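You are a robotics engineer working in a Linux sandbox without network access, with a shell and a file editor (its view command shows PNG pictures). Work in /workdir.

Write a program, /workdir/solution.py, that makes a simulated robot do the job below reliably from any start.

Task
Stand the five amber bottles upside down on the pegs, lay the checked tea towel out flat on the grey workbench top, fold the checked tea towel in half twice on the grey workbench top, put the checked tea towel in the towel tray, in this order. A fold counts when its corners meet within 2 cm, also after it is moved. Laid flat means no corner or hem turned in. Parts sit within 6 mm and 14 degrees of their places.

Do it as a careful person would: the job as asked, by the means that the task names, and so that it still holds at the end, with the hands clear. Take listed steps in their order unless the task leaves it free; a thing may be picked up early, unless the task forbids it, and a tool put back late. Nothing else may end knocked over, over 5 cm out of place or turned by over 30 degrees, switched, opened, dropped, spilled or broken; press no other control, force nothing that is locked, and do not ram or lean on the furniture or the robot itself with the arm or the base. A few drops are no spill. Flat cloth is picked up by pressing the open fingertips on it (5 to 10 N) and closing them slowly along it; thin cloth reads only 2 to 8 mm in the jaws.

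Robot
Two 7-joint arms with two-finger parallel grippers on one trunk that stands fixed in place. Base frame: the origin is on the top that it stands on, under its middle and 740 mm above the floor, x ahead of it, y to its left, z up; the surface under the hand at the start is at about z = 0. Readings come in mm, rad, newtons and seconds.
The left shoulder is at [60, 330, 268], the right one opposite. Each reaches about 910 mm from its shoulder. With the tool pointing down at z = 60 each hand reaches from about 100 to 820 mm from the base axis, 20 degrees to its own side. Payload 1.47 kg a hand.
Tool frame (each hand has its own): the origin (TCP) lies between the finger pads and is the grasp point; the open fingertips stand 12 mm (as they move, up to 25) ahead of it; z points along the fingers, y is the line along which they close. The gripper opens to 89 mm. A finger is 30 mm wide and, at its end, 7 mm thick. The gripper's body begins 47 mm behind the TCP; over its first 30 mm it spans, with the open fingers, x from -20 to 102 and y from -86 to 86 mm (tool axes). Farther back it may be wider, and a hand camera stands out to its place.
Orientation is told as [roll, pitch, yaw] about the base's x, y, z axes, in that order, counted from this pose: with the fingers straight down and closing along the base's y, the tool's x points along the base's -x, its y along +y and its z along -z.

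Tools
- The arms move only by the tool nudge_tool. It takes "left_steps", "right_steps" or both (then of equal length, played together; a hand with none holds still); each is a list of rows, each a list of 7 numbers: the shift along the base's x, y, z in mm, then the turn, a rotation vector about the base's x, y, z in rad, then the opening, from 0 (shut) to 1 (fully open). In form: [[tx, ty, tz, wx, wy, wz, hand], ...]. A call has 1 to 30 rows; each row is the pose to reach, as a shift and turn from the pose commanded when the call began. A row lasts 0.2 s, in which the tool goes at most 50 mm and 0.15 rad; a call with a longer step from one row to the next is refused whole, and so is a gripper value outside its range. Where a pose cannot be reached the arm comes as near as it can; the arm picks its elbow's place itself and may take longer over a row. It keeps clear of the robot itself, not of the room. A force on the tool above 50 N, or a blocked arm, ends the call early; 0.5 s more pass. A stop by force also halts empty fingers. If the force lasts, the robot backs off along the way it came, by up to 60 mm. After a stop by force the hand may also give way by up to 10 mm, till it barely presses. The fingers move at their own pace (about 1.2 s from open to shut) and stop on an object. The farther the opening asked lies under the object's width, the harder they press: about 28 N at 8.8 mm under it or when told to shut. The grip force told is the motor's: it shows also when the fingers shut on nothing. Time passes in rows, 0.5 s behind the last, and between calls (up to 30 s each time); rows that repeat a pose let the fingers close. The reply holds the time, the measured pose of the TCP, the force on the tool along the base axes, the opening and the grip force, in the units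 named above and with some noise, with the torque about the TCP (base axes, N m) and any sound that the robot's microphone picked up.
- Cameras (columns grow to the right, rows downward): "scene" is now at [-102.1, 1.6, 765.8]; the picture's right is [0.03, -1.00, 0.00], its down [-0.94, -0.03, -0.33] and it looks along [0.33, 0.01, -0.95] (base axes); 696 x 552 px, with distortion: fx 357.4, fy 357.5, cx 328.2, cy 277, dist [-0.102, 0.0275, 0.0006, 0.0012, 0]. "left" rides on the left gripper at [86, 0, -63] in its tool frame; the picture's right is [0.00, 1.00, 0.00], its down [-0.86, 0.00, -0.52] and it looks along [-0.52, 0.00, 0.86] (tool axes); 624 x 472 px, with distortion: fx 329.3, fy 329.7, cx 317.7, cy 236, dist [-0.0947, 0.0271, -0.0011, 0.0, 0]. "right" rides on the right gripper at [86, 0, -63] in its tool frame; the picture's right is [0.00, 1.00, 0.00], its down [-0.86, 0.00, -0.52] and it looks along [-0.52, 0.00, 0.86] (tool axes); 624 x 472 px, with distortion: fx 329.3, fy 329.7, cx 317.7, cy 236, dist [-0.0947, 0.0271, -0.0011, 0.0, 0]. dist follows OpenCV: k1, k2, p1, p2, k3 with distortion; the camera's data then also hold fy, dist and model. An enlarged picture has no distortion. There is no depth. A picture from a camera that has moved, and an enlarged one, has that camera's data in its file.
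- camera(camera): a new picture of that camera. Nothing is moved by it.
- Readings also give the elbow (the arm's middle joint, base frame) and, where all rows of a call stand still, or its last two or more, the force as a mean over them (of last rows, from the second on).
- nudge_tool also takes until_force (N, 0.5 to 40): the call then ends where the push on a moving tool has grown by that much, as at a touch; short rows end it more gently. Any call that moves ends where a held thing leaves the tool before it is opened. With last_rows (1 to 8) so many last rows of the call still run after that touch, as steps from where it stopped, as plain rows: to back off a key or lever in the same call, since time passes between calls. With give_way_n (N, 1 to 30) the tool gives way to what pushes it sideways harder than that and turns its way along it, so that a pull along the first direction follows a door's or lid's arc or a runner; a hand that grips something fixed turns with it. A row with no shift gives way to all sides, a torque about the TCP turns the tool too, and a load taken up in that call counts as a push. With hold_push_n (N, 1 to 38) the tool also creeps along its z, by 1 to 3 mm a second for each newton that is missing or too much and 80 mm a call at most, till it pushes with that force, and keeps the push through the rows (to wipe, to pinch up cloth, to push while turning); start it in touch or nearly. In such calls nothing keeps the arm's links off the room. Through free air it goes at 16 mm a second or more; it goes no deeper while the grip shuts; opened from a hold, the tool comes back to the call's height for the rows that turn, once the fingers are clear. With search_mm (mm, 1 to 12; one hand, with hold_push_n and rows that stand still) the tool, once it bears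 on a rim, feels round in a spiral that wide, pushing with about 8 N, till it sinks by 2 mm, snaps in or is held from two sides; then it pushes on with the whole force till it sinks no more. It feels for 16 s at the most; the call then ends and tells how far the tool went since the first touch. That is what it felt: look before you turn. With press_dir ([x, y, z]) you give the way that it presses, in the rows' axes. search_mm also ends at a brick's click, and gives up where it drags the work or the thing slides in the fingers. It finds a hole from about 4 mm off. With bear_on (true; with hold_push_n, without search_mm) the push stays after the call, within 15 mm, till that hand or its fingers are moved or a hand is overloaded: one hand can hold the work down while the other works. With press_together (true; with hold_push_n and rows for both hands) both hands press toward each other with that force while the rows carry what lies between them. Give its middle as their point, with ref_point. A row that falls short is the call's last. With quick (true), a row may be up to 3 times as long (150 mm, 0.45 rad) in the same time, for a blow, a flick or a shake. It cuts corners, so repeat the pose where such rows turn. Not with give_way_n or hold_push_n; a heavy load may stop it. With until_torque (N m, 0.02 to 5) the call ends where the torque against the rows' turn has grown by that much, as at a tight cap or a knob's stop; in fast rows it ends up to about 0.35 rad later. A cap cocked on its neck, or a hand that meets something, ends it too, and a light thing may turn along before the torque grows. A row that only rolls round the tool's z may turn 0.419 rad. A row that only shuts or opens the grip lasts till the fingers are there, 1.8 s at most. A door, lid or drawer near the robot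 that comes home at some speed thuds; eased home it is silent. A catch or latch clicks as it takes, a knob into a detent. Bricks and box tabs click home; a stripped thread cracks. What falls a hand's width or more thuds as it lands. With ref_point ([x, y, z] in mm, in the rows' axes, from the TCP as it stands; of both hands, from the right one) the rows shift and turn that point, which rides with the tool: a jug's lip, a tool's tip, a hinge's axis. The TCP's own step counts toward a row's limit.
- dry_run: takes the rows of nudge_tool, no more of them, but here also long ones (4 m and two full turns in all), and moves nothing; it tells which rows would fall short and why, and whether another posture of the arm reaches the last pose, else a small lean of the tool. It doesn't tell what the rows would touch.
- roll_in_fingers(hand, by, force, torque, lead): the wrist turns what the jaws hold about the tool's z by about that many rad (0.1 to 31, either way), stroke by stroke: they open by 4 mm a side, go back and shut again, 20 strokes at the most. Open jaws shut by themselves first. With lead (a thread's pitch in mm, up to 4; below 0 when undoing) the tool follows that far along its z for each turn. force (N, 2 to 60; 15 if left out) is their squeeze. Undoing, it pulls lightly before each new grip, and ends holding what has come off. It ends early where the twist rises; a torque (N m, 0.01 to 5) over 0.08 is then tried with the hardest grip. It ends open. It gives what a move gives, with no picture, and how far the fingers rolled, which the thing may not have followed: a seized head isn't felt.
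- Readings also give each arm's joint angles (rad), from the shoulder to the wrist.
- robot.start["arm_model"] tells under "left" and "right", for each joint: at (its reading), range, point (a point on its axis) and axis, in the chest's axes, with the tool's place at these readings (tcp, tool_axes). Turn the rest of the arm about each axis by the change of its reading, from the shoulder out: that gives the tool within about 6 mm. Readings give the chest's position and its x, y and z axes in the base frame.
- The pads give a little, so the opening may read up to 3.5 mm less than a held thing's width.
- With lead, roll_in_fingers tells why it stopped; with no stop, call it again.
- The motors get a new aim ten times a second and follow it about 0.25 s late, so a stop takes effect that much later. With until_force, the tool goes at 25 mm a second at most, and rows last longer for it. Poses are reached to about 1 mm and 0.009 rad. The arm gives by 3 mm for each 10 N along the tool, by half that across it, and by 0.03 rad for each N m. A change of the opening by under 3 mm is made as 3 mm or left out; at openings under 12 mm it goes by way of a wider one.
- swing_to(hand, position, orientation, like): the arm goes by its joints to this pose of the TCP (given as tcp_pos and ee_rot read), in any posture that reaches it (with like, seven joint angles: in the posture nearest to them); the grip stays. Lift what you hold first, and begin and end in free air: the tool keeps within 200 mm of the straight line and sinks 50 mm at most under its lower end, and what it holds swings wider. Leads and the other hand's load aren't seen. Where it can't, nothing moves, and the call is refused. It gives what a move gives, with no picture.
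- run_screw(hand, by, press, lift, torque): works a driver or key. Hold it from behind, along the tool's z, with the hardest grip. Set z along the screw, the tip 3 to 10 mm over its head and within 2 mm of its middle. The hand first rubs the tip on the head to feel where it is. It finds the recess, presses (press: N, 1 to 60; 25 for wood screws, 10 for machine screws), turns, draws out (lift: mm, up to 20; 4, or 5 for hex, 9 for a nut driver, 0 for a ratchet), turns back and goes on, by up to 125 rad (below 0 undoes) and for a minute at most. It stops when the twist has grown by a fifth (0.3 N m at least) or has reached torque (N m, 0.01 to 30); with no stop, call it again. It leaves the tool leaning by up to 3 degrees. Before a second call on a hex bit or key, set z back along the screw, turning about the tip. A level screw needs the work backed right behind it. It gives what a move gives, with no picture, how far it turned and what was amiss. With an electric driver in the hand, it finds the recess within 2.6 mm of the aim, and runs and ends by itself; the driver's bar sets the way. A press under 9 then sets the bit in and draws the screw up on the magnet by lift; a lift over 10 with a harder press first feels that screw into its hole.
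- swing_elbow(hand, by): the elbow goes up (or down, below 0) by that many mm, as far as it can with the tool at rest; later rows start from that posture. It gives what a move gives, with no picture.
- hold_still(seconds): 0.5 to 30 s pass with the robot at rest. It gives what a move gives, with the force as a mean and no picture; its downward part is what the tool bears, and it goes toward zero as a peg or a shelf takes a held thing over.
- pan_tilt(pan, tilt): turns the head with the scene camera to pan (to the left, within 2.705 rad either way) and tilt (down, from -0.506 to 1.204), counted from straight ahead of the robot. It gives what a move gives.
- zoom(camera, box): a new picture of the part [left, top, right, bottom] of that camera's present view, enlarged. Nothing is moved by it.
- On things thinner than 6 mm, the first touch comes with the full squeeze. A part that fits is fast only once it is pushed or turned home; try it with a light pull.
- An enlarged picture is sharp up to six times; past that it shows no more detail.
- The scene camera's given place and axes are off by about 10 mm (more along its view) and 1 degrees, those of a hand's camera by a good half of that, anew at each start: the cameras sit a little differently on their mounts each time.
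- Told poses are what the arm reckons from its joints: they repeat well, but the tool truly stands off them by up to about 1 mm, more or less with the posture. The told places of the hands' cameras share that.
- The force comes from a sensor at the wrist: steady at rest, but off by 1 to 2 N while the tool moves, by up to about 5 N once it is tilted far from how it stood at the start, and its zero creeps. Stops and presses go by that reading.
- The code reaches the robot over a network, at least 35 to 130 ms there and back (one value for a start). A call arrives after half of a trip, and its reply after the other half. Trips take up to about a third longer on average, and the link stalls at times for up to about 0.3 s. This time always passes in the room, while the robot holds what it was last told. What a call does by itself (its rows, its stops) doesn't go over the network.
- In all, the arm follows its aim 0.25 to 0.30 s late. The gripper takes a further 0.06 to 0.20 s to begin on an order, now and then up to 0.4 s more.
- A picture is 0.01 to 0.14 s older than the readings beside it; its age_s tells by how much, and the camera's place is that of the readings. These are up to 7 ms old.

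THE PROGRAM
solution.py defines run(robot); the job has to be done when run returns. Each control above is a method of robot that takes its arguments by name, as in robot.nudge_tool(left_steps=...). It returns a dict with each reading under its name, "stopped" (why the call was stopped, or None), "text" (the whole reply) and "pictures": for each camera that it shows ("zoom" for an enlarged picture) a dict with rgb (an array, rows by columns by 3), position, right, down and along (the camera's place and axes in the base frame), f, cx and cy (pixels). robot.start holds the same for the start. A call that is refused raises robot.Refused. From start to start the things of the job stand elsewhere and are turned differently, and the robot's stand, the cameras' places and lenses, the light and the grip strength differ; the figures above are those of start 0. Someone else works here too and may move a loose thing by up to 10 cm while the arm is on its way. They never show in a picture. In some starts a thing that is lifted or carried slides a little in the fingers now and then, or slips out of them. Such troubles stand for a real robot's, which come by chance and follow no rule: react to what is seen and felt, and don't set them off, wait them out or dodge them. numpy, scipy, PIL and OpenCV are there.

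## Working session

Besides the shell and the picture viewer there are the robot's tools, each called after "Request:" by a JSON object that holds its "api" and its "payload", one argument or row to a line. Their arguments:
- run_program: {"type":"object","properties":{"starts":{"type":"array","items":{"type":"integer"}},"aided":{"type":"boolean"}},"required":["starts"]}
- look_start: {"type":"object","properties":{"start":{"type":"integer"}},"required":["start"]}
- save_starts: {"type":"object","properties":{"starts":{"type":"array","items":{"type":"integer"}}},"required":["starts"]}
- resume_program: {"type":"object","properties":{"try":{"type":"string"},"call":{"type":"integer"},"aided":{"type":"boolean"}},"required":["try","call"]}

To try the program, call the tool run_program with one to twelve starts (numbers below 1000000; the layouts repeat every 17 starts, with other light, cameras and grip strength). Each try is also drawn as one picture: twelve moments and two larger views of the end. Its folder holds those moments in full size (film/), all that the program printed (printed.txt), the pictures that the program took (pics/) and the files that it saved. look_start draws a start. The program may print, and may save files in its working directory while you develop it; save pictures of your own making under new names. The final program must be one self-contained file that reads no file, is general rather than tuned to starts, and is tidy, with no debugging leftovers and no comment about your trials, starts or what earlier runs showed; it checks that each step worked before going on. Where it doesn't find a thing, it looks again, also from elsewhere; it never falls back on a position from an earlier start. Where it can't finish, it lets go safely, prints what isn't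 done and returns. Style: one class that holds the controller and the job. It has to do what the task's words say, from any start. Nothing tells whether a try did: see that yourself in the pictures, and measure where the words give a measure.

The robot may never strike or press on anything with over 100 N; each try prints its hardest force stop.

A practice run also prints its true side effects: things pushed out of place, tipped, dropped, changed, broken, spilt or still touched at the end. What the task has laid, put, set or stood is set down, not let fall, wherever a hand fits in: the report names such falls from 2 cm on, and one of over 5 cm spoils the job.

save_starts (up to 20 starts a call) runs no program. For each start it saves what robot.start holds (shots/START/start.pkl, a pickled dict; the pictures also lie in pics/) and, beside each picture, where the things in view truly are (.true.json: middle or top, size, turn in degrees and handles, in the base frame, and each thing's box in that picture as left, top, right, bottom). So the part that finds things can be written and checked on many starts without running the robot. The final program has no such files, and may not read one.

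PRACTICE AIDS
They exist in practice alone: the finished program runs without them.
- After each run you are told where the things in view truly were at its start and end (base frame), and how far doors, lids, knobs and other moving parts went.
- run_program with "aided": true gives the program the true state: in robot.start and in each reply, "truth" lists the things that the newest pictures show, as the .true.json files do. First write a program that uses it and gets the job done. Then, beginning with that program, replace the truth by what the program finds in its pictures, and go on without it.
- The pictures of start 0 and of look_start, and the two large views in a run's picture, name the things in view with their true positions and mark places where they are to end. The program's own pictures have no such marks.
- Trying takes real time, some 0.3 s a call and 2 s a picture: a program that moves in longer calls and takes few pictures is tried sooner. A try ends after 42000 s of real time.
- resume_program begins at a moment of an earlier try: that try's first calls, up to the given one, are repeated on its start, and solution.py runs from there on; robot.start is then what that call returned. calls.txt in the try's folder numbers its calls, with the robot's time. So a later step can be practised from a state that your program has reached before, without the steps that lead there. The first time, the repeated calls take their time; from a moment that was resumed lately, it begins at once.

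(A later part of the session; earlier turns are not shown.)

View /tmp/a.png

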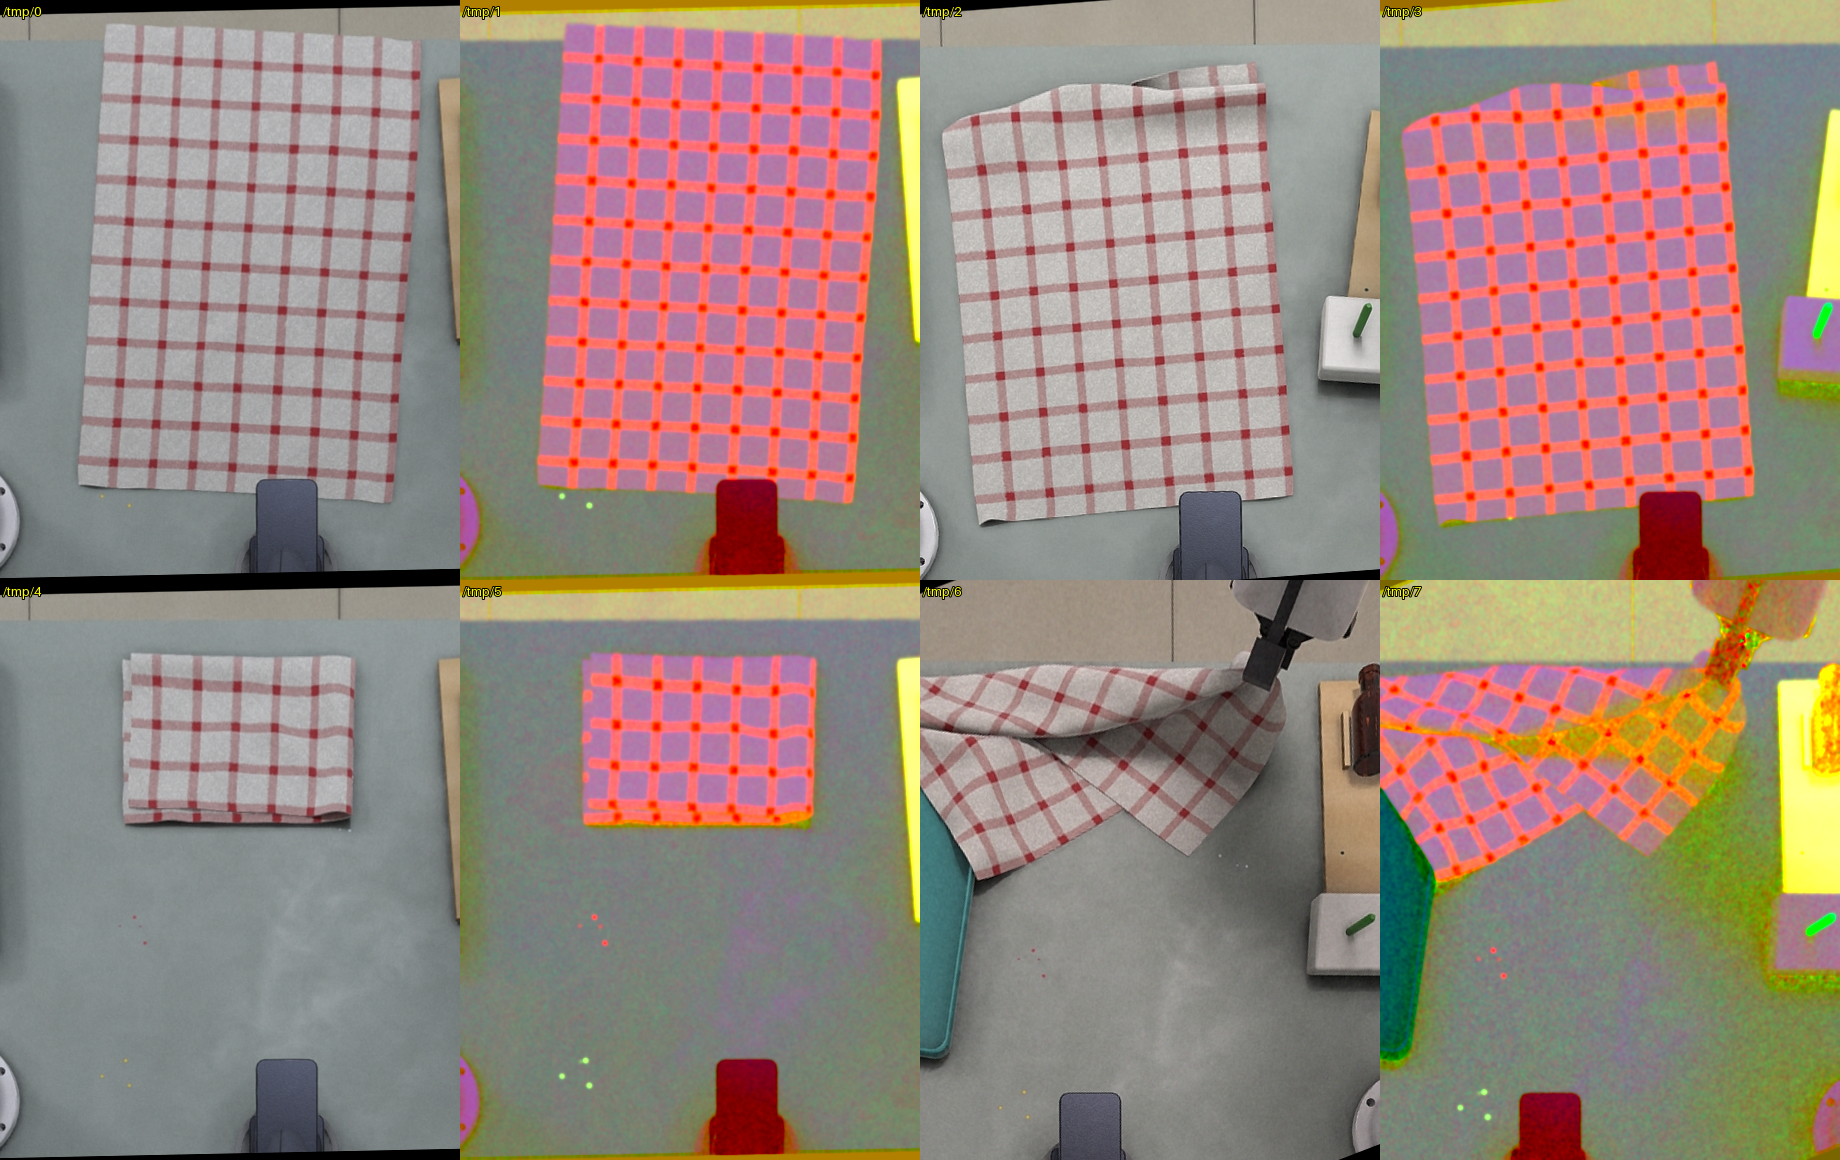

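```bash
cd /workdir && ls src dev && cat build.sh && wc -l src/*.py && cat src/a_geo.py src/b_arm.py
```

```text
dev:
base.py
cl.py
e1.py
e10.py
e11.py
e2.py
e3.py
e4.py
e5.py
e6.py
e7.py
e8.py
e9.py
fit.py
head021.pkl
kin.py
lay.py
lg.sh
mk.py
mock.py
mont.py
off.py
orth.py
pn.py
tag.py

src:
a_geo.py
b_arm.py
c_ctl.py
d_bottles.py
f_cloth.py
x1.py
x2.py
x3.py
y_oracle.py
z_dev.py
#!/bin/bash
# build.sh xN : development build with experiment xN
cd /workdir; cat src/[a-h]_*.py src/z_dev.py src/y_oracle.py src/$1.py > solution.py; python3 -m py_compile solution.py
  228 src/a_geo.py
   95 src/b_arm.py
  201 src/c_ctl.py
  364 src/d_bottles.py
  233 src/f_cloth.py
    9 src/x1.py
   43 src/x2.py
   56 src/x3.py
   32 src/y_oracle.py
   36 src/z_dev.py
 1297 total
"""Stands five bottles on the pegs of a draining rack, then spreads, folds and stows a checked tea towel.

Lengths are in mm, angles in rad, and places in the robot's base frame.
"""
import cv2
import numpy as np
from scipy import ndimage
from scipy.optimize import least_squares
from scipy.spatial.transform import Rotation

PI = np.pi
UP = np.array([0.0, 0.0, 1.0])
HANDS = ("left", "right")
SIDE = {"left": 1, "right": -1}
OTHER = {"left": "right", "right": "left"}
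BASE = {"left": np.array([60.0, 330.0]), "right": np.array([60.0, -330.0])}
DOWN = np.diag([-1.0, 1.0, -1.0])
OPEN, ASTRIDE = 88.8, 42.0
SPLAY = {"left": 0.15, "right": 0.38}

BOTTLE_LENGTH, BOTTLE_RADIUS, LIP_RADIUS, NECK_RADIUS = 92.0, 17.8, 10.2, 8.7
PEG_LENGTH, PEG_RADIUS, PEG_PITCH = 56.0, 3.5, 52.0
BOARD_HEIGHT = 8.7
CAMERA_STEPS = [1, 1, 1, 0.004, 0.004, 0.004]
RACK_STEPS = [1, 1, 1, 0.01, 0.01, 0.01]


# ---------------------------------------------------------------- geometry

def unit(v):
    v = np.asarray(v, float)
    return v / np.maximum(np.linalg.norm(v, axis=-1, keepdims=True), 1e-9)


def norm(v):
    return np.linalg.norm(v, axis=-1)


def heading(v):
    return np.arctan2(v[1], v[0])


def toward(angle):
    return np.array([np.cos(angle), np.sin(angle)])


def wrap(angle):
    return (angle + PI) % (2 * PI) - PI


def turn(vector):
    return Rotation.from_rotvec(vector).as_matrix()


def turn_vector(matrix):
    return Rotation.from_matrix(matrix).as_rotvec()


def tool_axes(yaw, lean=(0.0, 0.0)):
    """Fingers down, turned by yaw, then leaning so that they point along lean by its length."""
    return turn([lean[1], -lean[0], 0.0]) @ turn(UP * yaw) @ DOWN


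def yaw_and_lean(axes):
    lean = unit(axes[:2, 2]) * np.arccos(np.clip(-axes[2, 2], -1, 1))
    return heading(-(tool_axes(0.0, lean) @ DOWN).T @ axes[:, 0]), lean


def finger_lead(width):
    """How far the fingertips stand ahead of the tool's centre at this opening."""
    return float(np.interp(width, [0, 40, 55, 70, 80, 89], [25, 24.5, 22.5, 19.3, 16, 12]))


def robust_fit(errors, guess, steps, widths=(3.0, 0.8)):
    """Least squares that gives less and less weight to outliers; steps are the unknowns' typical sizes."""
    guess, steps = np.asarray(guess, float), np.asarray(steps, float)
    x = np.full(len(guess), 100.0)
    for width in widths:
        x = least_squares(lambda x: errors(guess + (x - 100) * steps), x, loss="cauchy", f_scale=width,
                          diff_step=2e-3, max_nfev=30).x
    return guess + (x - 100) * steps


# ---------------------------------------------------------------- pictures

def corrected(view, error):
    """The view with its camera shifted and turned on its mount."""
    mount = view["mount"]
    return dict(view, place=view["place"] + mount @ error[:3], axes=turn(mount @ error[3:]) @ view["axes"])


def project(view, points):
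    q = (np.asarray(points, float) - view["place"]) @ view["axes"]
    x, y = [np.clip(q[..., i] / np.maximum(q[..., 2], 1.0), -2, 2) for i in (0, 1)]
    k1, k2, p1, p2, k3 = view["dist"]
    r = x * x + y * y
    gain = 1 + r * (k1 + r * (k2 + r * k3))
    return np.stack([x * gain + 2 * p1 * x * y + p2 * (r + 2 * x * x),
                     y * gain + 2 * p2 * x * y + p1 * (r + 2 * y * y)], -1) * view["focus"] + view["centre"]


def rays(view, pixels):
    flat = ((np.asarray(pixels, float) - view["centre"]) / view["focus"]).reshape(-1, 1, 2)
    xy = cv2.undistortPoints(flat, np.eye(3), view["dist"]).reshape(np.shape(pixels))
    return unit(np.concatenate([xy, np.ones_like(xy[..., :1])], -1) @ view["axes"].T)


def on_plane(view, pixels, z):
    ray = rays(view, pixels)
    return view["place"] + ray * (z - view["place"][2]) / np.minimum(ray[..., 2:], -0.02)


def in_picture(view, pixels, margin=0):
    return ((pixels >= margin) & (pixels <= np.array(view["rgb"].shape[1::-1]) - 1 - margin)).all(-1)


def sample(image, pixels):
    return ndimage.map_coordinates(image, [pixels[..., 1], pixels[..., 0]], order=1, mode="nearest")


def signed_distance(mask):
    """Pixels to the mask's outline, negative inside."""
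    mask = mask.astype(np.uint8)
    inside, outside = [cv2.distanceTransform(m, cv2.DIST_L2, 0) for m in (mask, 1 - mask)]
    return np.clip(np.where(mask > 0, 0.5 - inside, outside - 0.5), -200, 200)


def disc(radius):
    return cv2.getStructuringElement(cv2.MORPH_ELLIPSE, (2 * int(radius) + 1,) * 2)


def morph(mask, operation, radius):
    return cv2.morphologyEx(mask.astype(np.uint8), operation, disc(radius)) > 0


def blobs(mask, least):
    """The pixels (column, row) of each connected part with at least so many, the largest first."""
    count, labels, stats, _ = cv2.connectedComponentsWithStats(mask.astype(np.uint8))
    order = [i for i in 1 + np.argsort(-stats[1:count, 4]) if stats[i, 4] >= least]
    return [np.argwhere(labels == i)[:, ::-1].astype(float) for i in order]


def channels(rgb, blur=0.8):
    return cv2.split(cv2.GaussianBlur(rgb.astype(np.float32), (0, 0), blur) + 1.0)


def dark_mask(rgb):
    """Dark things, with their edges half way between them and what lies behind."""
    light = np.maximum.reduce(channels(rgb, 0.7))
    return light < np.clip((cv2.erode(light, disc(3)) + cv2.dilate(light, disc(3))) / 2, 62, 112)


def peg_mask(rgb):
    r, g, b = channels(rgb, 0.7)
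    green = (g - np.maximum(r, b)) / g
    return green > np.maximum(0.45 * cv2.dilate(green, disc(3)), 0.14)


def bottle_mask(rgb):
    r, g, b = channels(rgb, 1.2)
    dark = dark_mask(rgb)
    amber = dark & (r > 1.18 * g) & (r > g + 7) & (r - g > 1.6 * (g - b))
    return ndimage.binary_fill_holes(dark & morph(amber, cv2.MORPH_DILATE, 4))


def wood_mask(rgb):
    r, g, b = channels(rgb)
    return (r > 1.08 * g) & (g > 1.15 * b)


def finger_outline():
    """Points on the edges of the open fingers that the hand camera sees against the room, in tool axes."""
    y = OPEN / 2
    edges = [((10.6, y, 12), (-10.6, y, 12), 8), ((-14.6, y, 8), (-14.6, y, -12), 8),
             ((14.7, y + 7.8, 10), (14.7, y + 7.8, 1), 5), ((14.7, y + 8.9, -7), (14.7, y + 8.9, -16), 5),
             ((14.7, y + 3, 12.1), (14.7, y + 6, 12.1), 4)]
    points = np.vstack([np.linspace(*edge) for edge in edges])
    return np.vstack([points, points * [1, -1, 1]])


def fingertip_outline(eye):
    """Points on the outline of the open fingers' ends as seen from eye, all in tool axes."""
    points = []
    for side in (1, -1):
        corners = np.array([(way * x, side * (OPEN / 2 + y), z) for way in (1, -1) for y in (0, 7.25)
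                            for x, z in ((11.9, 12), (14, 9.9), (14, -14))])
        across = np.linalg.svd([corners.mean(0) - eye])[2][1:]
        hull = corners[cv2.convexHull((1000 * unit(corners - eye) @ across.T).astype(np.float32), returnPoints=False).ravel()]
        points += [np.linspace(a, b, int(norm(a - b) / 3) + 2)[1:-1] for a, b in zip(hull, np.roll(hull, 1, 0)) if max(a[2], b[2]) > 0]
    points = np.vstack(points)
    return points[(np.abs(points[:, 1]) < OPEN / 2 + 1) | (points[:, 2] > 9)]


def lathe_outline(eye, foot, axis, sides, ends):
    """Outline of a turned shape seen from eye; sides and ends are pairs of (distance along the axis, radius)."""
    along, radius = np.array(list(sides) + list(ends), float).T[:, :, None]
    middle = foot + along * axis
    across = unit(np.cross(axis, middle - eye))
    points = [middle[:-2] + sign * radius[:-2] * across[:-2] for sign in (1, -1)]
    for i, way in ((-2, -1), (-1, 1)):
        bulge = np.cross(axis, across[i]) * way * np.sign((middle[i] - eye) @ axis)
        points.append([middle[i] + radius[i] * (np.cos(a) * bulge + np.sin(a) * across[i]) for a in (-0.7, -0.35, 0, 0.35, 0.7)])
    return np.vstack(points)


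def bottle_outline(eye, foot, axis, held=False):
    """A bottle's outline; of a held one only the part that stands clear of the fingers."""
    body = [(s, BOTTLE_RADIUS - 0.25) for s in np.linspace(36 if held else 5, 53, 6)]
    neck = [(77, NECK_RADIUS), (81, NECK_RADIUS), (87, LIP_RADIUS), (90, LIP_RADIUS)]
    points = lathe_outline(eye, foot, axis, body + neck, [(0.8, BOTTLE_RADIUS - 1), (BOTTLE_LENGTH - 0.4, LIP_RADIUS)])
    return np.delete(points, np.s_[-10:-5], 0) if held else points


def peg_outline(eye, tip, axis):
    sides = [(s - PEG_LENGTH, PEG_RADIUS) for s in (4, 13, 22, 31, 40, 48)]
    return lathe_outline(eye, tip, axis, sides, [(-PEG_LENGTH, PEG_RADIUS), (-0.5, 1.2)])


def rack_frame(rack):
    """The five peg tips and the rack's axes (x along the row, z along the pegs) for (middle tip, yaw, lean)."""
    axes = turn([rack[5], -rack[4], 0.0]) @ turn(UP * rack[3])
    return rack[:3] + np.arange(-2, 3)[:, None] * PEG_PITCH * axes[:, 0], axes


def bottle_on_peg(rack, peg):
    """The foot and axis of a bottle that stands upside down on this peg."""
    tips, frame = rack_frame(rack)
    return tips[peg] + (BOTTLE_LENGTH - PEG_LENGTH) * frame[:, 2], -frame[:, 2]


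# ---------------------------------------------------------------- the arm and the room that it needs

def arm_pose(arm, joints):
    """The tool's place and axes, and each joint's place and axis."""
    axes, shift, places, ways = np.eye(3), np.zeros(3), [], []
    for point, axis, step in zip(arm["point"], arm["axis"], turn(arm["axis"] * (joints - arm["at"])[:, None])):
        places.append(axes @ point + shift)
        ways.append(axes @ axis)
        shift, axes = shift + axes @ (point - step @ point), axes @ step
    return axes @ arm["tcp"] + shift, axes @ arm["tool_axes"], np.array(places), np.array(ways)


def arm_follow(arm, joints, place, axes):
    """The nearest joint angles for a tool pose, and how far they miss it."""
    for _ in range(40):
        tcp, tool, places, ways = arm_pose(arm, joints)
        miss = np.r_[(place - tcp) / 300, turn_vector(axes @ tool.T)]
        if norm(miss) < 3e-3:
            break
        slope = np.vstack([np.cross(ways, tcp - places).T / 300, ways.T])
        step = slope.T @ np.linalg.solve(slope @ slope.T + 1e-3 * np.eye(6), miss)
        joints = joints + step * min(1.0, 0.2 / np.abs(step).max())
    return joints, 300 * norm(miss)


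def elbow_room(arm, joints):
    """How many mm the upper arm keeps from the room behind the robot."""
    return arm_pose(arm, joints)[2][2:4, 0].min() + 135


def arm_margin(arm, joints):
    """Roughly how many mm a posture keeps from the joint limits, the arm's own column and the room behind it."""
    tcp, tool, places, _ = arm_pose(arm, joints)
    limits = 300 * np.minimum(joints - arm["range"][:, 0], arm["range"][:, 1] - joints).min() - 15
    hand = np.vstack([tcp - np.outer([0, 100, 180, 250], tool[:, 2]), places[5]])
    column = np.minimum(*[segment_distance(hand, places[1], end).min() for end in (places[1] * [1, 1, 0], places[2])])
    return min(limits, column - 135, elbow_room(arm, joints))


def usual_posture(hand, place, axes):
    azimuth = heading(place[:2] - BASE[hand])
    twist = (yaw_and_lean(axes)[0] - azimuth) % (2 * PI) - PI
    return np.array([-SIDE[hand] * azimuth, -0.3, 0.0, 2.2, 0.0, 1.3, SIDE[hand] * twist])


def segment_distance(points, start, end):
    way = end - start
    share = np.clip((points - start) @ way / max(way @ way, 1e-9), 0, 1)
    return norm(points - start - share[..., None] * way)


def hand_balls(width):
    """Balls (x, y, z, radius) in tool axes that cover the hand; the first eighteen are the fingers."""
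    y = width / 2
    fingers = [(x, side * (y + radius), z - back, radius) for x, z, radius in ((-11, 20, 4), (0, 9, 7), (11, 20, 4))
               for side in (1, -1) for back in (0, 18, 36)]
    pairs = [(0, y + 16, -38, 18), (0, y + 22, -62, 20), (0, 18, -62, 20), (0, 22, -105, 38), (0, 18, -140, 40),
             (82, 8, -66, 20), (94, 8, -78, 20)]
    single = [(-45, 0, -115, 20), (50, 0, -105, 25), (0, 0, -190, 50), (0, 0, -250, 55)]
    return np.array(fingers + [(x, side * y, z, r) for x, y, z, r in pairs for side in (1, -1)] + single, float)


def clearance(place, axes, width, rack, bottles):
    """The least gap between the hand and the rack, the bottles (foot, axis) and what lies on the top."""
    balls = hand_balls(width)
    points = place + balls[:, :3] @ axes.T
    tips, frame = rack_frame(rack)
    block = np.abs((points - tips[2]) @ frame + [0, 0, PEG_LENGTH + 15]) - [135, 35, 15]
    gaps = [norm(np.maximum(block, 0))] + [segment_distance(points, t, t - PEG_LENGTH * frame[:, 2]) - PEG_RADIUS for t in tips]
    for foot, axis in bottles:
        gaps.append(segment_distance(points, foot + 8 * axis, foot + 52 * axis) - BOTTLE_RADIUS)
        gaps.append(segment_distance(points, foot + 60 * axis, foot + 88 * axis) - LIP_RADIUS)
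    away = norm(points[:, None, :2] - np.array([*tips, *[foot for foot, _ in bottles]])[:, :2]).min(1)
    gaps = np.min(gaps, 0) - balls[:, 3]
    floor = points[:, 2] - balls[:, 3] - np.interp(away, [130, 190], [16, 70])
    return min(gaps[:18].min() + 7, gaps[18:].min(), floor[18:].min())


def grasp_pose(foot, axis, tilt):
    """The hand over a lying bottle's foot, its fingers tilted toward the neck and its camera on that side."""
    axes = tool_axes(heading(axis) + PI, tilt * axis[:2])
    corner = foot + axis * (6 + 10 * np.tan(tilt)) - 9 * UP
    return corner - axes @ [-14.5, 0, 24.0], axes


def peg_pose(held, tip, along, approach):
    """The hand that stands a held bottle (foot and axis in tool axes) on a peg, pointing toward approach."""
    foot, axis = held
    ahead = np.r_[toward(approach), 0.0]
    across = unit(np.cross(along, ahead))
    closing = unit([0, 1, 0] - axis[1] * axis)
    axes = np.c_[-along, across, np.cross(-along, across)] @ np.c_[axis, closing, np.cross(axis, closing)].T
    return tip + along * (BOTTLE_LENGTH - PEG_LENGTH) - axes @ foot, axes
```

```bash
cd /workdir && cat src/c_ctl.py src/z_dev.py src/y_oracle.py src/x1.py src/x3.py
```

```text
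class Job:
    """The controller and the job."""

    def __init__(self, robot):
        self.robot = robot
        self.now = robot.start
        self.width = {hand: min(OPEN, self.now[hand + "_gripper_width"]) for hand in HANDS}
        self.camera_error = {camera: np.zeros(6) for camera in (*HANDS, "scene")}
        chest = np.array(self.now["chest position"], float)
        self.arms = {hand: dict(at=np.array(m["at"]), range=np.array(m["range"]), point=m["point"] + chest,
                                axis=unit(m["axis"]), tcp=m["tcp"] + chest,
                                tool_axes=Rotation.from_matrix(np.array(m["tool_axes"]).T).as_matrix())
                     for hand, m in ((hand, robot.start["arm_model"][hand]) for hand in HANDS)}
        self.rack = None
        self.filled = []
        self.bottles = []

    # ------------------------------------------------------------ controller

    def call(self, name, **arguments):
        reply = getattr(self.robot, name)(**arguments)
        if "left_tcp_pos" in reply:
            self.now = reply
        return reply

    def pose(self, hand):
        return (np.array(self.now[hand + "_tcp_pos"], float),
                Rotation.from_euler("xyz", self.now[hand + "_ee_rot"]).as_matrix() @ DOWN)

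    def place(self, hand):
        return self.pose(hand)[0]

    def joints(self, hand):
        return np.array(self.now[hand + "_joint angles"], float)

    def gap(self, hand):
        return self.now[hand + "_gripper_width"]

    def rows(self, options=None, **rows):
        """Plays rows of (shift, turn, opening in mm); tells whether they ran to their end."""
        steps = {hand + "_steps": [[*map(float, row[:6]), float(np.clip(row[6] / OPEN, 0, 1))] for row in table]
                 for hand, table in rows.items()}
        stopped = self.call("nudge_tool", **steps, **(options or {}))["stopped"]
        for hand, table in rows.items():
            self.width[hand] = table[-1][6]
        return not stopped

    def trace(self, step, ways):
        """Cuts ways of (place, axes, opening) into rows; None keeps a value. The wrist never turns through its stop."""
        last, traced = {}, {hand: [] for hand in ways}
        for hand in ways:
            place, axes = self.pose(hand)
            yaw, lean = yaw_and_lean(axes)
            joints = self.joints(hand)
            near = heading(place[:2] - BASE[hand]) + PI + SIDE[hand] * (joints[6] + joints[4] * np.cos(joints[5]))
            last[hand] = np.r_[place, lean, near + wrap(yaw - near), self.width[hand]]
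        for poses in zip(*ways.values()):
            goal = {hand: last[hand].copy() for hand in ways}
            for target, (hand, (place, axes, width)) in zip(goal.values(), zip(ways, poses)):
                if place is not None:
                    target[:3] = place
                if axes is not None:
                    yaw, target[3:5] = yaw_and_lean(axes)
                    near = heading(target[:2] - BASE[hand]) + PI
                    target[5] = near + wrap(yaw - near)
                if width is not None:
                    target[6] = last[hand][6] = width
            change = [goal[hand] - last[hand] for hand in ways]
            count = int(max(max(norm(c[:3]) / step, (norm(c[3:5]) + abs(c[5]) * min(1, norm(c[3:5]))) / 0.14,
                                norm(c[3:6]) / 0.135) for c in change)) + 1
            for hand in ways:
                traced[hand] += [(s[:3], tool_axes(s[5], s[3:5]), s[6]) for s in np.linspace(last[hand], goal[hand], count + 1)[1:]]
            last = goal
        return traced

    def free_rows(self, hand, poses):
        """How many of these poses the arm can follow before its elbow drifts too far back."""
        joints = self.joints(hand)
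        for count, (place, axes, _) in enumerate(poses):
            joints = arm_follow(self.arms[hand], joints, place, axes)[0]
            if elbow_room(self.arms[hand], joints) < 0:
                return count
        return len(poses)

    def attempt(self, step=45, rest=0, options=None, **ways):
        """Moves the hands along their ways together; tells whether they got there."""
        left = {hand: poses + poses[-1:] * rest for hand, poses in self.trace(step, ways).items()}
        origin = {hand: self.pose(hand) for hand in ways}
        while any(left.values()):
            for hand in ways:
                if self.free_rows(hand, left[hand][:4]) < len(left[hand][:4]):
                    self.swing(hand, origin[hand])
            count = min(self.free_rows(hand, left[hand][:30]) for hand in ways)
            if count == 0:
                return False
            rows = {hand: [[*(place - origin[hand][0]), *turn_vector(axes @ origin[hand][1].T), width]
                           for place, axes, width in poses[:count]] for hand, poses in left.items()}
            origin = {hand: poses[count - 1][:2] for hand, poses in left.items()}
            left = {hand: poses[count:] for hand, poses in left.items()}
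            if not self.rows(options, **rows) or any(norm(self.place(hand) - origin[hand][0]) > 15 for hand in ways):
                return False
        return True

    def go(self, step=45, rest=0, **ways):
        if not self.attempt(step, rest, **ways):
            raise RuntimeError("a move ended early: %s" % self.now["stopped"])

    def raised(self, hand, by, width=None):
        return self.place(hand) + by * UP, None, width

    def grip(self, hand, width):
        self.rows(**{hand: [[0, 0, 0, 0, 0, 0, width]]})

    def over(self, hand, place, yaw, width=None, tuck=0.0):
        """A pose with the fingers as upright as the arm allows there."""
        place = np.array(place, float)
        out = place[:2] - BASE[hand]
        twist = np.clip((SIDE[hand] * (yaw - heading(out)) + 0.4) % (2 * PI) - 0.4, 0.55, 2 * PI - 0.55)
        near = np.interp(norm(out) + np.interp(place[2], [80, 180], [40, 0]), [110, 150, 200, 250, 300], [0.85, 0.72, 0.5, 0.25, 0])
        far = max(0.0, norm(out) - np.interp(place[2], [30, 200, 300, 400, 480, 560], [680, 650, 610, 530, 460, 350])) / 260
        return place, tool_axes(heading(out) + SIDE[hand] * twist, far * unit(out) - [near + tuck, 0]), width

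    def swing(self, hand, pose):
        """Goes to a pose by the joints, into the posture that the arm usually has there."""
        place, axes = pose[:2]
        self.call("swing_to", hand=hand, position=place.tolist(), like=usual_posture(hand, place, axes).tolist(),
                  orientation=Rotation.from_matrix(axes @ DOWN).as_euler("xyz").tolist())

    def reach_margin(self, hand, place, axes):
        joints, miss = arm_follow(self.arms[hand], usual_posture(hand, place, axes), place, axes)
        return arm_margin(self.arms[hand], joints) - 10 * max(0.0, miss - 1)

    # ------------------------------------------------------------ cameras

    def view(self, camera, picture):
        tcp, mount = (np.zeros(3), np.eye(3)) if camera == "scene" else self.pose(camera)
        return corrected(dict(rgb=picture["rgb"], place=np.array(picture["position"], float), tcp=tcp, mount=mount,
                              axes=np.array([picture["right"], picture["down"], picture["along"]], float).T,
                              focus=np.array([picture["f"], picture.get("fy", picture["f"])], float),
                              centre=np.array([picture["cx"], picture["cy"]], float),
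                              dist=np.array(picture.get("dist", [0] * 5), float)), self.camera_error[camera])

    def look(self, camera):
        return self.view(camera, self.call("camera", camera=camera)["pictures"][camera])

    def zoom(self, points):
        """An enlarged view from the head that takes in these points."""
        pixels = project(self.head, points)
        box = [*np.maximum(pixels.min(0), 0), *np.minimum(pixels.max(0), np.array(self.head["rgb"].shape[1::-1]) - 1)]
        return self.view("scene", self.call("zoom", camera="scene", box=[int(value) for value in box])["pictures"]["zoom"])

    def look_from(self, hand, place, yaw):
        self.go(rest=1, **{hand: [self.over(hand, place, yaw)]})
        return self.look(hand)

    def finger_errors(self, views):
        """How far the open fingers' outline lies off in these views, as a function of the camera's error."""
        distance = signed_distance(dark_mask(np.maximum.reduce([view["rgb"] for view in views])))
        view = views[-1]
        points = view["tcp"] + finger_outline() @ view["mount"].T

        def errors(error):
            if error.ndim > 1:
                return sample(distance, project(view, points - error[:, None] @ view["mount"].T))
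            return np.r_[sample(distance, project(corrected(view, error), points)), error[:3] / 8, error[3:] / 0.004]
        return errors

    def calibrate(self, hand, views):
        """Finds where the hand's camera really sits from its own fingers; returns the views corrected."""
        errors = self.finger_errors(views)
        shifts = np.mgrid[(slice(-18, 19, 1.5),) * 3].reshape(3, -1).T
        shift = shifts[np.minimum(np.abs(errors(shifts)), 8).sum(1).argmin()]
        error = robust_fit(errors, np.r_[shift, 0, 0, 0], CAMERA_STEPS)
        self.camera_error[hand] += error
        return [corrected(view, error) for view in views]

    def calibrate_head(self):
        """Finds where the head's camera really sits from the fingertips, shown to it at several places."""
        self.head = self.look("scene")
        sights = []
        for x, y, z, tuck in ((470, 340, 200, 0.5), (480, 135, 160, 0.55), (250, 135, 160, 0.5)):
            self.go(rest=2, **{hand: [self.over(hand, [x, SIDE[hand] * y, z], PI, OPEN, tuck)] for hand in HANDS})
            for hand in HANDS:
                place, axes = self.pose(hand)
                view = self.zoom(place + [[-60, -90, 0], [60, 90, 0], [-60, 90, 0], [60, -90, 0]])
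                points = place + fingertip_outline((view["place"] - place) @ axes) @ axes.T
                distance = signed_distance(dark_mask(view["rgb"])) * norm(place - view["place"]) / view["focus"][0]
                sights.append((view, points, distance))

        def errors(x):
            return np.concatenate([sample(distance, project(corrected(view, x[:6]), points)) - x[6] for view, points, distance in sights]
                                  + [x / [15, 15, 15, 0.03, 0.03, 0.03, 0.3]])
        shifts = np.mgrid[-36:37:3.0, -36:37:3.0, -20:21:10.0].reshape(3, -1).T
        costs = sum(np.minimum(np.abs(sample(distance, project(view, points - shifts[:, None]))), 7).sum(1) for view, points, distance in sights)
        x = robust_fit(errors, np.r_[shifts[costs.argmin()], 0, 0, 0, 0], CAMERA_STEPS + [0.3], (4, 1.5, 0.6))
        self.log("head", x[:3], 1000 * x[3:6], x[6], np.percentile(np.abs(errors(x)), [50, 80]))  # DEV
        self.camera_error["scene"] += x[:6]
        self.head = corrected(self.head, x[:6])
        return np.median(np.abs(errors(x))) < 1.0


# ======== development harness
import pickle, time, traceback
LOG, TAGS = [], []
np.set_printoptions(suppress=True, precision=3, linewidth=250)
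def _log(self, *a):
    LOG.append('   ' + ' '.join(str(np.round(x, 2).tolist() if isinstance(x, (np.ndarray, float, np.floating)) or isinstance(x, list) and x and isinstance(x[0], float) else x) for x in a))
_call = Job.call
def _dev_call(self, name, **kw):
    t = time.time(); self.n = getattr(self, 'n', 0) + 1
    r = _call(self, name, **kw)
    hs = [h for h in HANDS if h + '_steps' in kw or kw.get('hand') == h]
    who = [f.name for f in traceback.extract_stack()[:-1] if f.name not in ('go', 'attempt', 'rows', 'look', 'look_from', '<listcomp>', 'swing', 'grip', 'zoom', '<lambda>')][-1]
    LOG.append('#%d %s %s t=%.1f r%.0f %s %s' % (self.n, who, name[:5], self.now['time'], time.time() - t, (r.get('stopped') or '')[:150],
               ' '.join('%s%s%s F%s w%s q%s' % (h[0], r[h + '_tcp_pos'], r[h + '_ee_rot'], r[h + '_ft_force'], r[h + '_gripper_width'], np.round(r[h + '_joint angles'], 2).tolist()) for h in hs)))
    for key in r:
        if 'sound' in key or 'hear' in key: LOG.append('   SOUND %s' % r[key])
    if r.get('pictures'):
        self.truth = r.get('truth', [])
        for c, p in r['pictures'].items():
            TAGS.append(dict(tag=getattr(self, 'tag', None) or who, n=self.n, cam=kw.get('camera'), truth=self.truth, err=self.camera_error[kw.get('camera')].copy(), pic={k: v for k, v in p.items() if k != 'rgb'},
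                             rep={k: v for k, v in self.now.items() if k not in ('pictures', 'text', 'truth')}))
        self.tag = None
    return r
Job.log, Job.call = _log, _dev_call
ARM_MODEL = {'left': {'at': [1.06552, -0.39706, -0.3927, 2.11063, -0.15097, 1.4029, -2.41571], 'range': [[-3.05433, 3.05433], [-2.02458, 2.05949], [-3.05433, 3.05433], [-0.05236, 3.15905], [-3.05433, 3.05433], [-1.65806, 3.10669], [-3.05433, 3.05433]], 'point': [[60.0, 330.0, 0.0], [60.0, 330.0, 0.0], [5.2, 429.1, 270.2], [44.4, 399.7, 289.0], [314.2, 175.7, 307.1], [314.2, 175.7, 307.1], [371.0, 125.3, 210.1]], 'axis': [[0.0, 0.0, -1.0], [0.8751, 0.484, 0.0], [0.1872, -0.3384, -0.9222], [0.6377, 0.756, -0.148], [-0.7372, 0.6546, 0.1676], [0.664, 0.7477, 0.0003], [0.0001, -0.0005, 1.0]], 'slides': [False, False, False, False, False, False, False], 'tcp': [371.0, 125.4, 60.3], 'tool_axes': [[-1.0, 0.0004, 0.0001], [0.0004, 1.0, 0.0005], [-0.0001, 0.0005, -1.0]]}, 'right': {'at': [1.0081, -0.46548, -0.35867, 2.08445, -0.1576, 1.49802, -2.44224], 'range': [[-3.05433, 3.05433], [-2.02458, 2.05949], [-3.05433, 3.05433], [-0.05236, 3.15905], [-3.05433, 3.05433], [-1.65806, 3.10669], [-3.05433, 3.05433]], 'point': [[60.0, -330.0, 0.0], [60.0, -330.0, 0.0], [-10.2, -441.2, 261.9], [28.9, -413.9, 283.9], [303.0, -200.6, 335.3], [303.0, -200.6, 335.3], [361.2, -151.7, 238.2]], 'axis': [[0.0, 0.0, 1.0], [-0.8458, 0.5334, 0.0], [-0.2394, -0.3797, 0.8936], [-0.6247, 0.7648, 0.1576], [0.765, 0.6399, -0.073], [-0.6416, 0.7671, 0.001], [-0.0009, 0.0006, -1.0]], 'slides': [False, False, False, False, False, False, False], 'tcp': [361.1, -151.7, 88.4], 'tool_axes': [[-1.0, 0.0029, 0.0009], [0.0029, 1.0, 0.0006], [-0.0009, 0.0006, -1.0]]}}
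def run(robot):
    robot.start.setdefault('arm_model', ARM_MODEL)
    job = Job(robot)
    try:
        experiment(job)
    except Exception:
        LOG.append(traceback.format_exc()); print(traceback.format_exc()[-400:])
    finally:
        open('log.txt', 'w').write('\n'.join(LOG) + '\n'); pickle.dump(TAGS, open('tags.pkl', 'wb'))


# ======== oracle for development
YC = [15, -65, 74, 60, 92, 55, 60, 63, -47, 55, 28, -31, 55, 70, -37, 112, 52]
def thing(job, name, key='centre'):
    for t in job.truth:
        if name in t['name'] and key in t: return t
def layout(job):
    racks = [(277,-320),(242,-357),(308,-229),(264,-240),(242,-185),(228,-278),(248,-208),(299,-253),(240,-384),(281,-339),(226,-207),(240,-349),(369,-359),(227,-244),(292,-387),(237,-182),(256,-252)]
    return int(np.argmin(norm(np.array(racks) - thing(job, 'rack')['centre'][:2])))
def _shot(self, tag, wide=False, y=None):
    self.tag = tag
    if wide: self.look('scene')
    else:
        y = self.lane if y is None else y
        uv = project(self.scene, [[x, y + d, 0] for x in (30, 580) for d in (-210, 210)])
        self.call('zoom', camera='scene', box=[int(v) for v in (*np.maximum(uv.min(0), 0), *np.minimum(uv.max(0), [695, 551]))])
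    t = thing(self, 'checked')
    if t is None: self.log('T', tag, None); return None
    c = np.array(t['own_corners']); self.log('T', tag, c.astype(int).tolist(), t.get('lies_open'), t.get('top_z'), self.gap('left'), self.gap('right'))
    return c
Job.shot = _shot
def _peek(self, tag):
    for h in HANDS:
        self.tag = tag; self.look(h)
    t = thing(self, 'checked')
    if t: self.log('P', tag, np.array(t['own_corners']).astype(int).tolist(), self.gap('left'), self.gap('right'))
Job.peek = _peek
Job.edge = 528.0
def sheet(c):
    far = sorted(np.argsort(-c[:, 0])[:2], key=lambda j: -c[j][1]); near = sorted(np.argsort(c[:, 0])[:2], key=lambda j: -c[j][1])
    return c[far, :2], c[near, :2]
def experiment(job):
    for h in HANDS: job.swing(h, job.over(h, [470, SIDE[h] * 340, 300], PI))
    job.calibrate_head()
    job.lane = YC[layout(job) if thing(job, 'rack') else 0]
    job.park(); job.tag = 'bench'; job.look('scene')
    for y in (-250, 50, 350):
        job.tag = 'bench'; job.zoom([[x, y + d, 0] for x in (30, 600) for d in (-220, 220)])
    job.stand_bottles()
    job.park(); job.tag = 'after'; job.look('scene')
ORDER = [13, 9, 5, 3, 2, 7, 12, 0, 1, 8, 11, 14]
def first_corner(self):
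    c = self.shot('heap'); return c[0, :2], 1.1
def trailing_corner(self):
    c = self.shot('tip'); d = self.place('right')[:2] - c[2, :2]; self.log('trail', norm(d))
    return (c[2, :2], heading(d)) if norm(d) > 190 and c[2, 2] < 15 else None
def flap_corner(self):
    c = self.shot('laid'); a = heading(self.place('right')[:2] - c[3, :2]); self.log('side', norm(c[3] - c[0]))
    if norm(c[3] - c[0]) < 235: return None
    along, inward, closing = dict(P2=(56, 16, 0), P3=(30, 30, -PI / 4), P4=(50, 50, PI / 4), P5=(16, 56, PI / 2))[self.style]
    place = c[3, :2] + along * toward(a) + inward * toward(a + PI / 2)
    return place - 25 * toward(a + closing), a + closing
def fold_goal(self):
    c = self.shot('lower'); low, held = c[self.free].mean(0), c[self.held].mean(0)
    hand = self.corner_hand; place, axes = self.pose(hand)
    if not hasattr(self, 'depth'):
        d = unit(np.cross(axes[:, 1], [0, 1, 0])); d *= -np.sign(d[2]); tip = place + 25 * axes[:, 2] + 15 * np.sin(self.splay[hand]) * d
        self.depth = np.clip((tip - held) @ d, 5, 35); self.log('depth', self.depth)
    return low[0] + self.depth + 2, low[1] - held[1]
Job.first_corner, Job.trailing_corner, Job.flap_corner, Job.fold_goal = first_corner, trailing_corner, flap_corner, fold_goal
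def finish(job):
    lane = job.lane; job.park(); c = job.shot('fold1')
    if np.ptp(c[:, 1]) > 90: return
    job.splay, job.hem_yaw = SPLAY, -PI / 2
    o = np.argsort(c[:, 0]); job.free, job.held = o[:2], o[2:]; corner = c[o[2:], :2].mean(0); way = -1 if lane > 0 else 1
    job.corner_hand = 'left' if way < 0 else 'right'
    ys = sorted([corner[1] + way * 35, corner[1] + way * 197]); job.sides = dict(right=ys[0], left=ys[1])
    job.push_out({h: corner[0] for h in HANDS}, 22)
    if not job.fold_along(): return
    job.park(); c = job.shot('fold2'); o = c[:, :2].mean(0)
    job.log('SPREAD', norm(c[:, None] - c[None]).max())
    if norm(c[:, :2] - o).max() > 70: return
    job.swing('left', job.over('left', [o[0] + 40, o[1] + 20, 200], -1.2 * way)); job.tag = 'stack'; job.look_from('left', [o[0] + 10, o[1] + way * 20, 100], -PI / 2 if way < 0 else PI / 2)
    job.go(left=[job.raised('left', 120)]); job.park()
    ys = sorted([o[1] + way * 32, o[1] + way * 195]); job.sides = dict(right=ys[0], left=ys[1])
    job.push_out({h: o[0] + 151 for h in HANDS}, 27)
    if not job.stow(o[1] + way * 109): return
    job.park(); job.swing('left', job.over('left', [job.tray[0] + 100, job.tray[1], 300], PI)); job.tag = 'tray'; job.look('left')
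    c = job.shot('tray', y=job.tray[1]); job.log('SPREAD', norm(c[:, None] - c[None]).max())
def experiment(job):
    job.scene = job.look('scene'); k = layout(job); lane = job.lane = YC[k]; i = ORDER.index(k) if k in ORDER else 0
    job.style = ['P2', 'P3', 'P4', 'P5'][i % 4]; job.push = [2, 4, 2][i // 4]; job.log('variant', job.style, job.push)
    job.park(); job.shot('scene', True); T = thing(job, 'tray', 'top'); job.tray = np.array([*T['top'][:2], np.radians(T['yaw'] - 90)])
    job.swing('left', job.over('left', [470, lane + 300, 320], .8))
    if not job.spread(): return
    job.park(); c = job.shot('rough'); far, near = sheet(c)
    if norm(far[0] - far[1]) < 270 or far[:, 0].min() < 400: return
    job.splay, job.hem_yaw = dict(left=0.0, right=0.0), job.pair_yaw()
    job.sides = {h: far[j, 1] - SIDE[h] * 35 for j, h in enumerate(HANDS)}
    job.push_out({h: .88 * far[j, 0] + .12 * far[1 - j, 0] for j, h in enumerate(HANDS)}, 22)
    if not job.spread_again(): return
    job.park(); c = job.shot('flat'); far, near = sheet(c)
    if norm(near[0] - near[1]) < 270: return
    ey = unit(near[0] - near[1]); ex = np.array([ey[1], -ey[0]])
    if not job.fold_across(near.mean(0) + ex * 229, heading(ex), 451, 308): return
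    finish(job)
```

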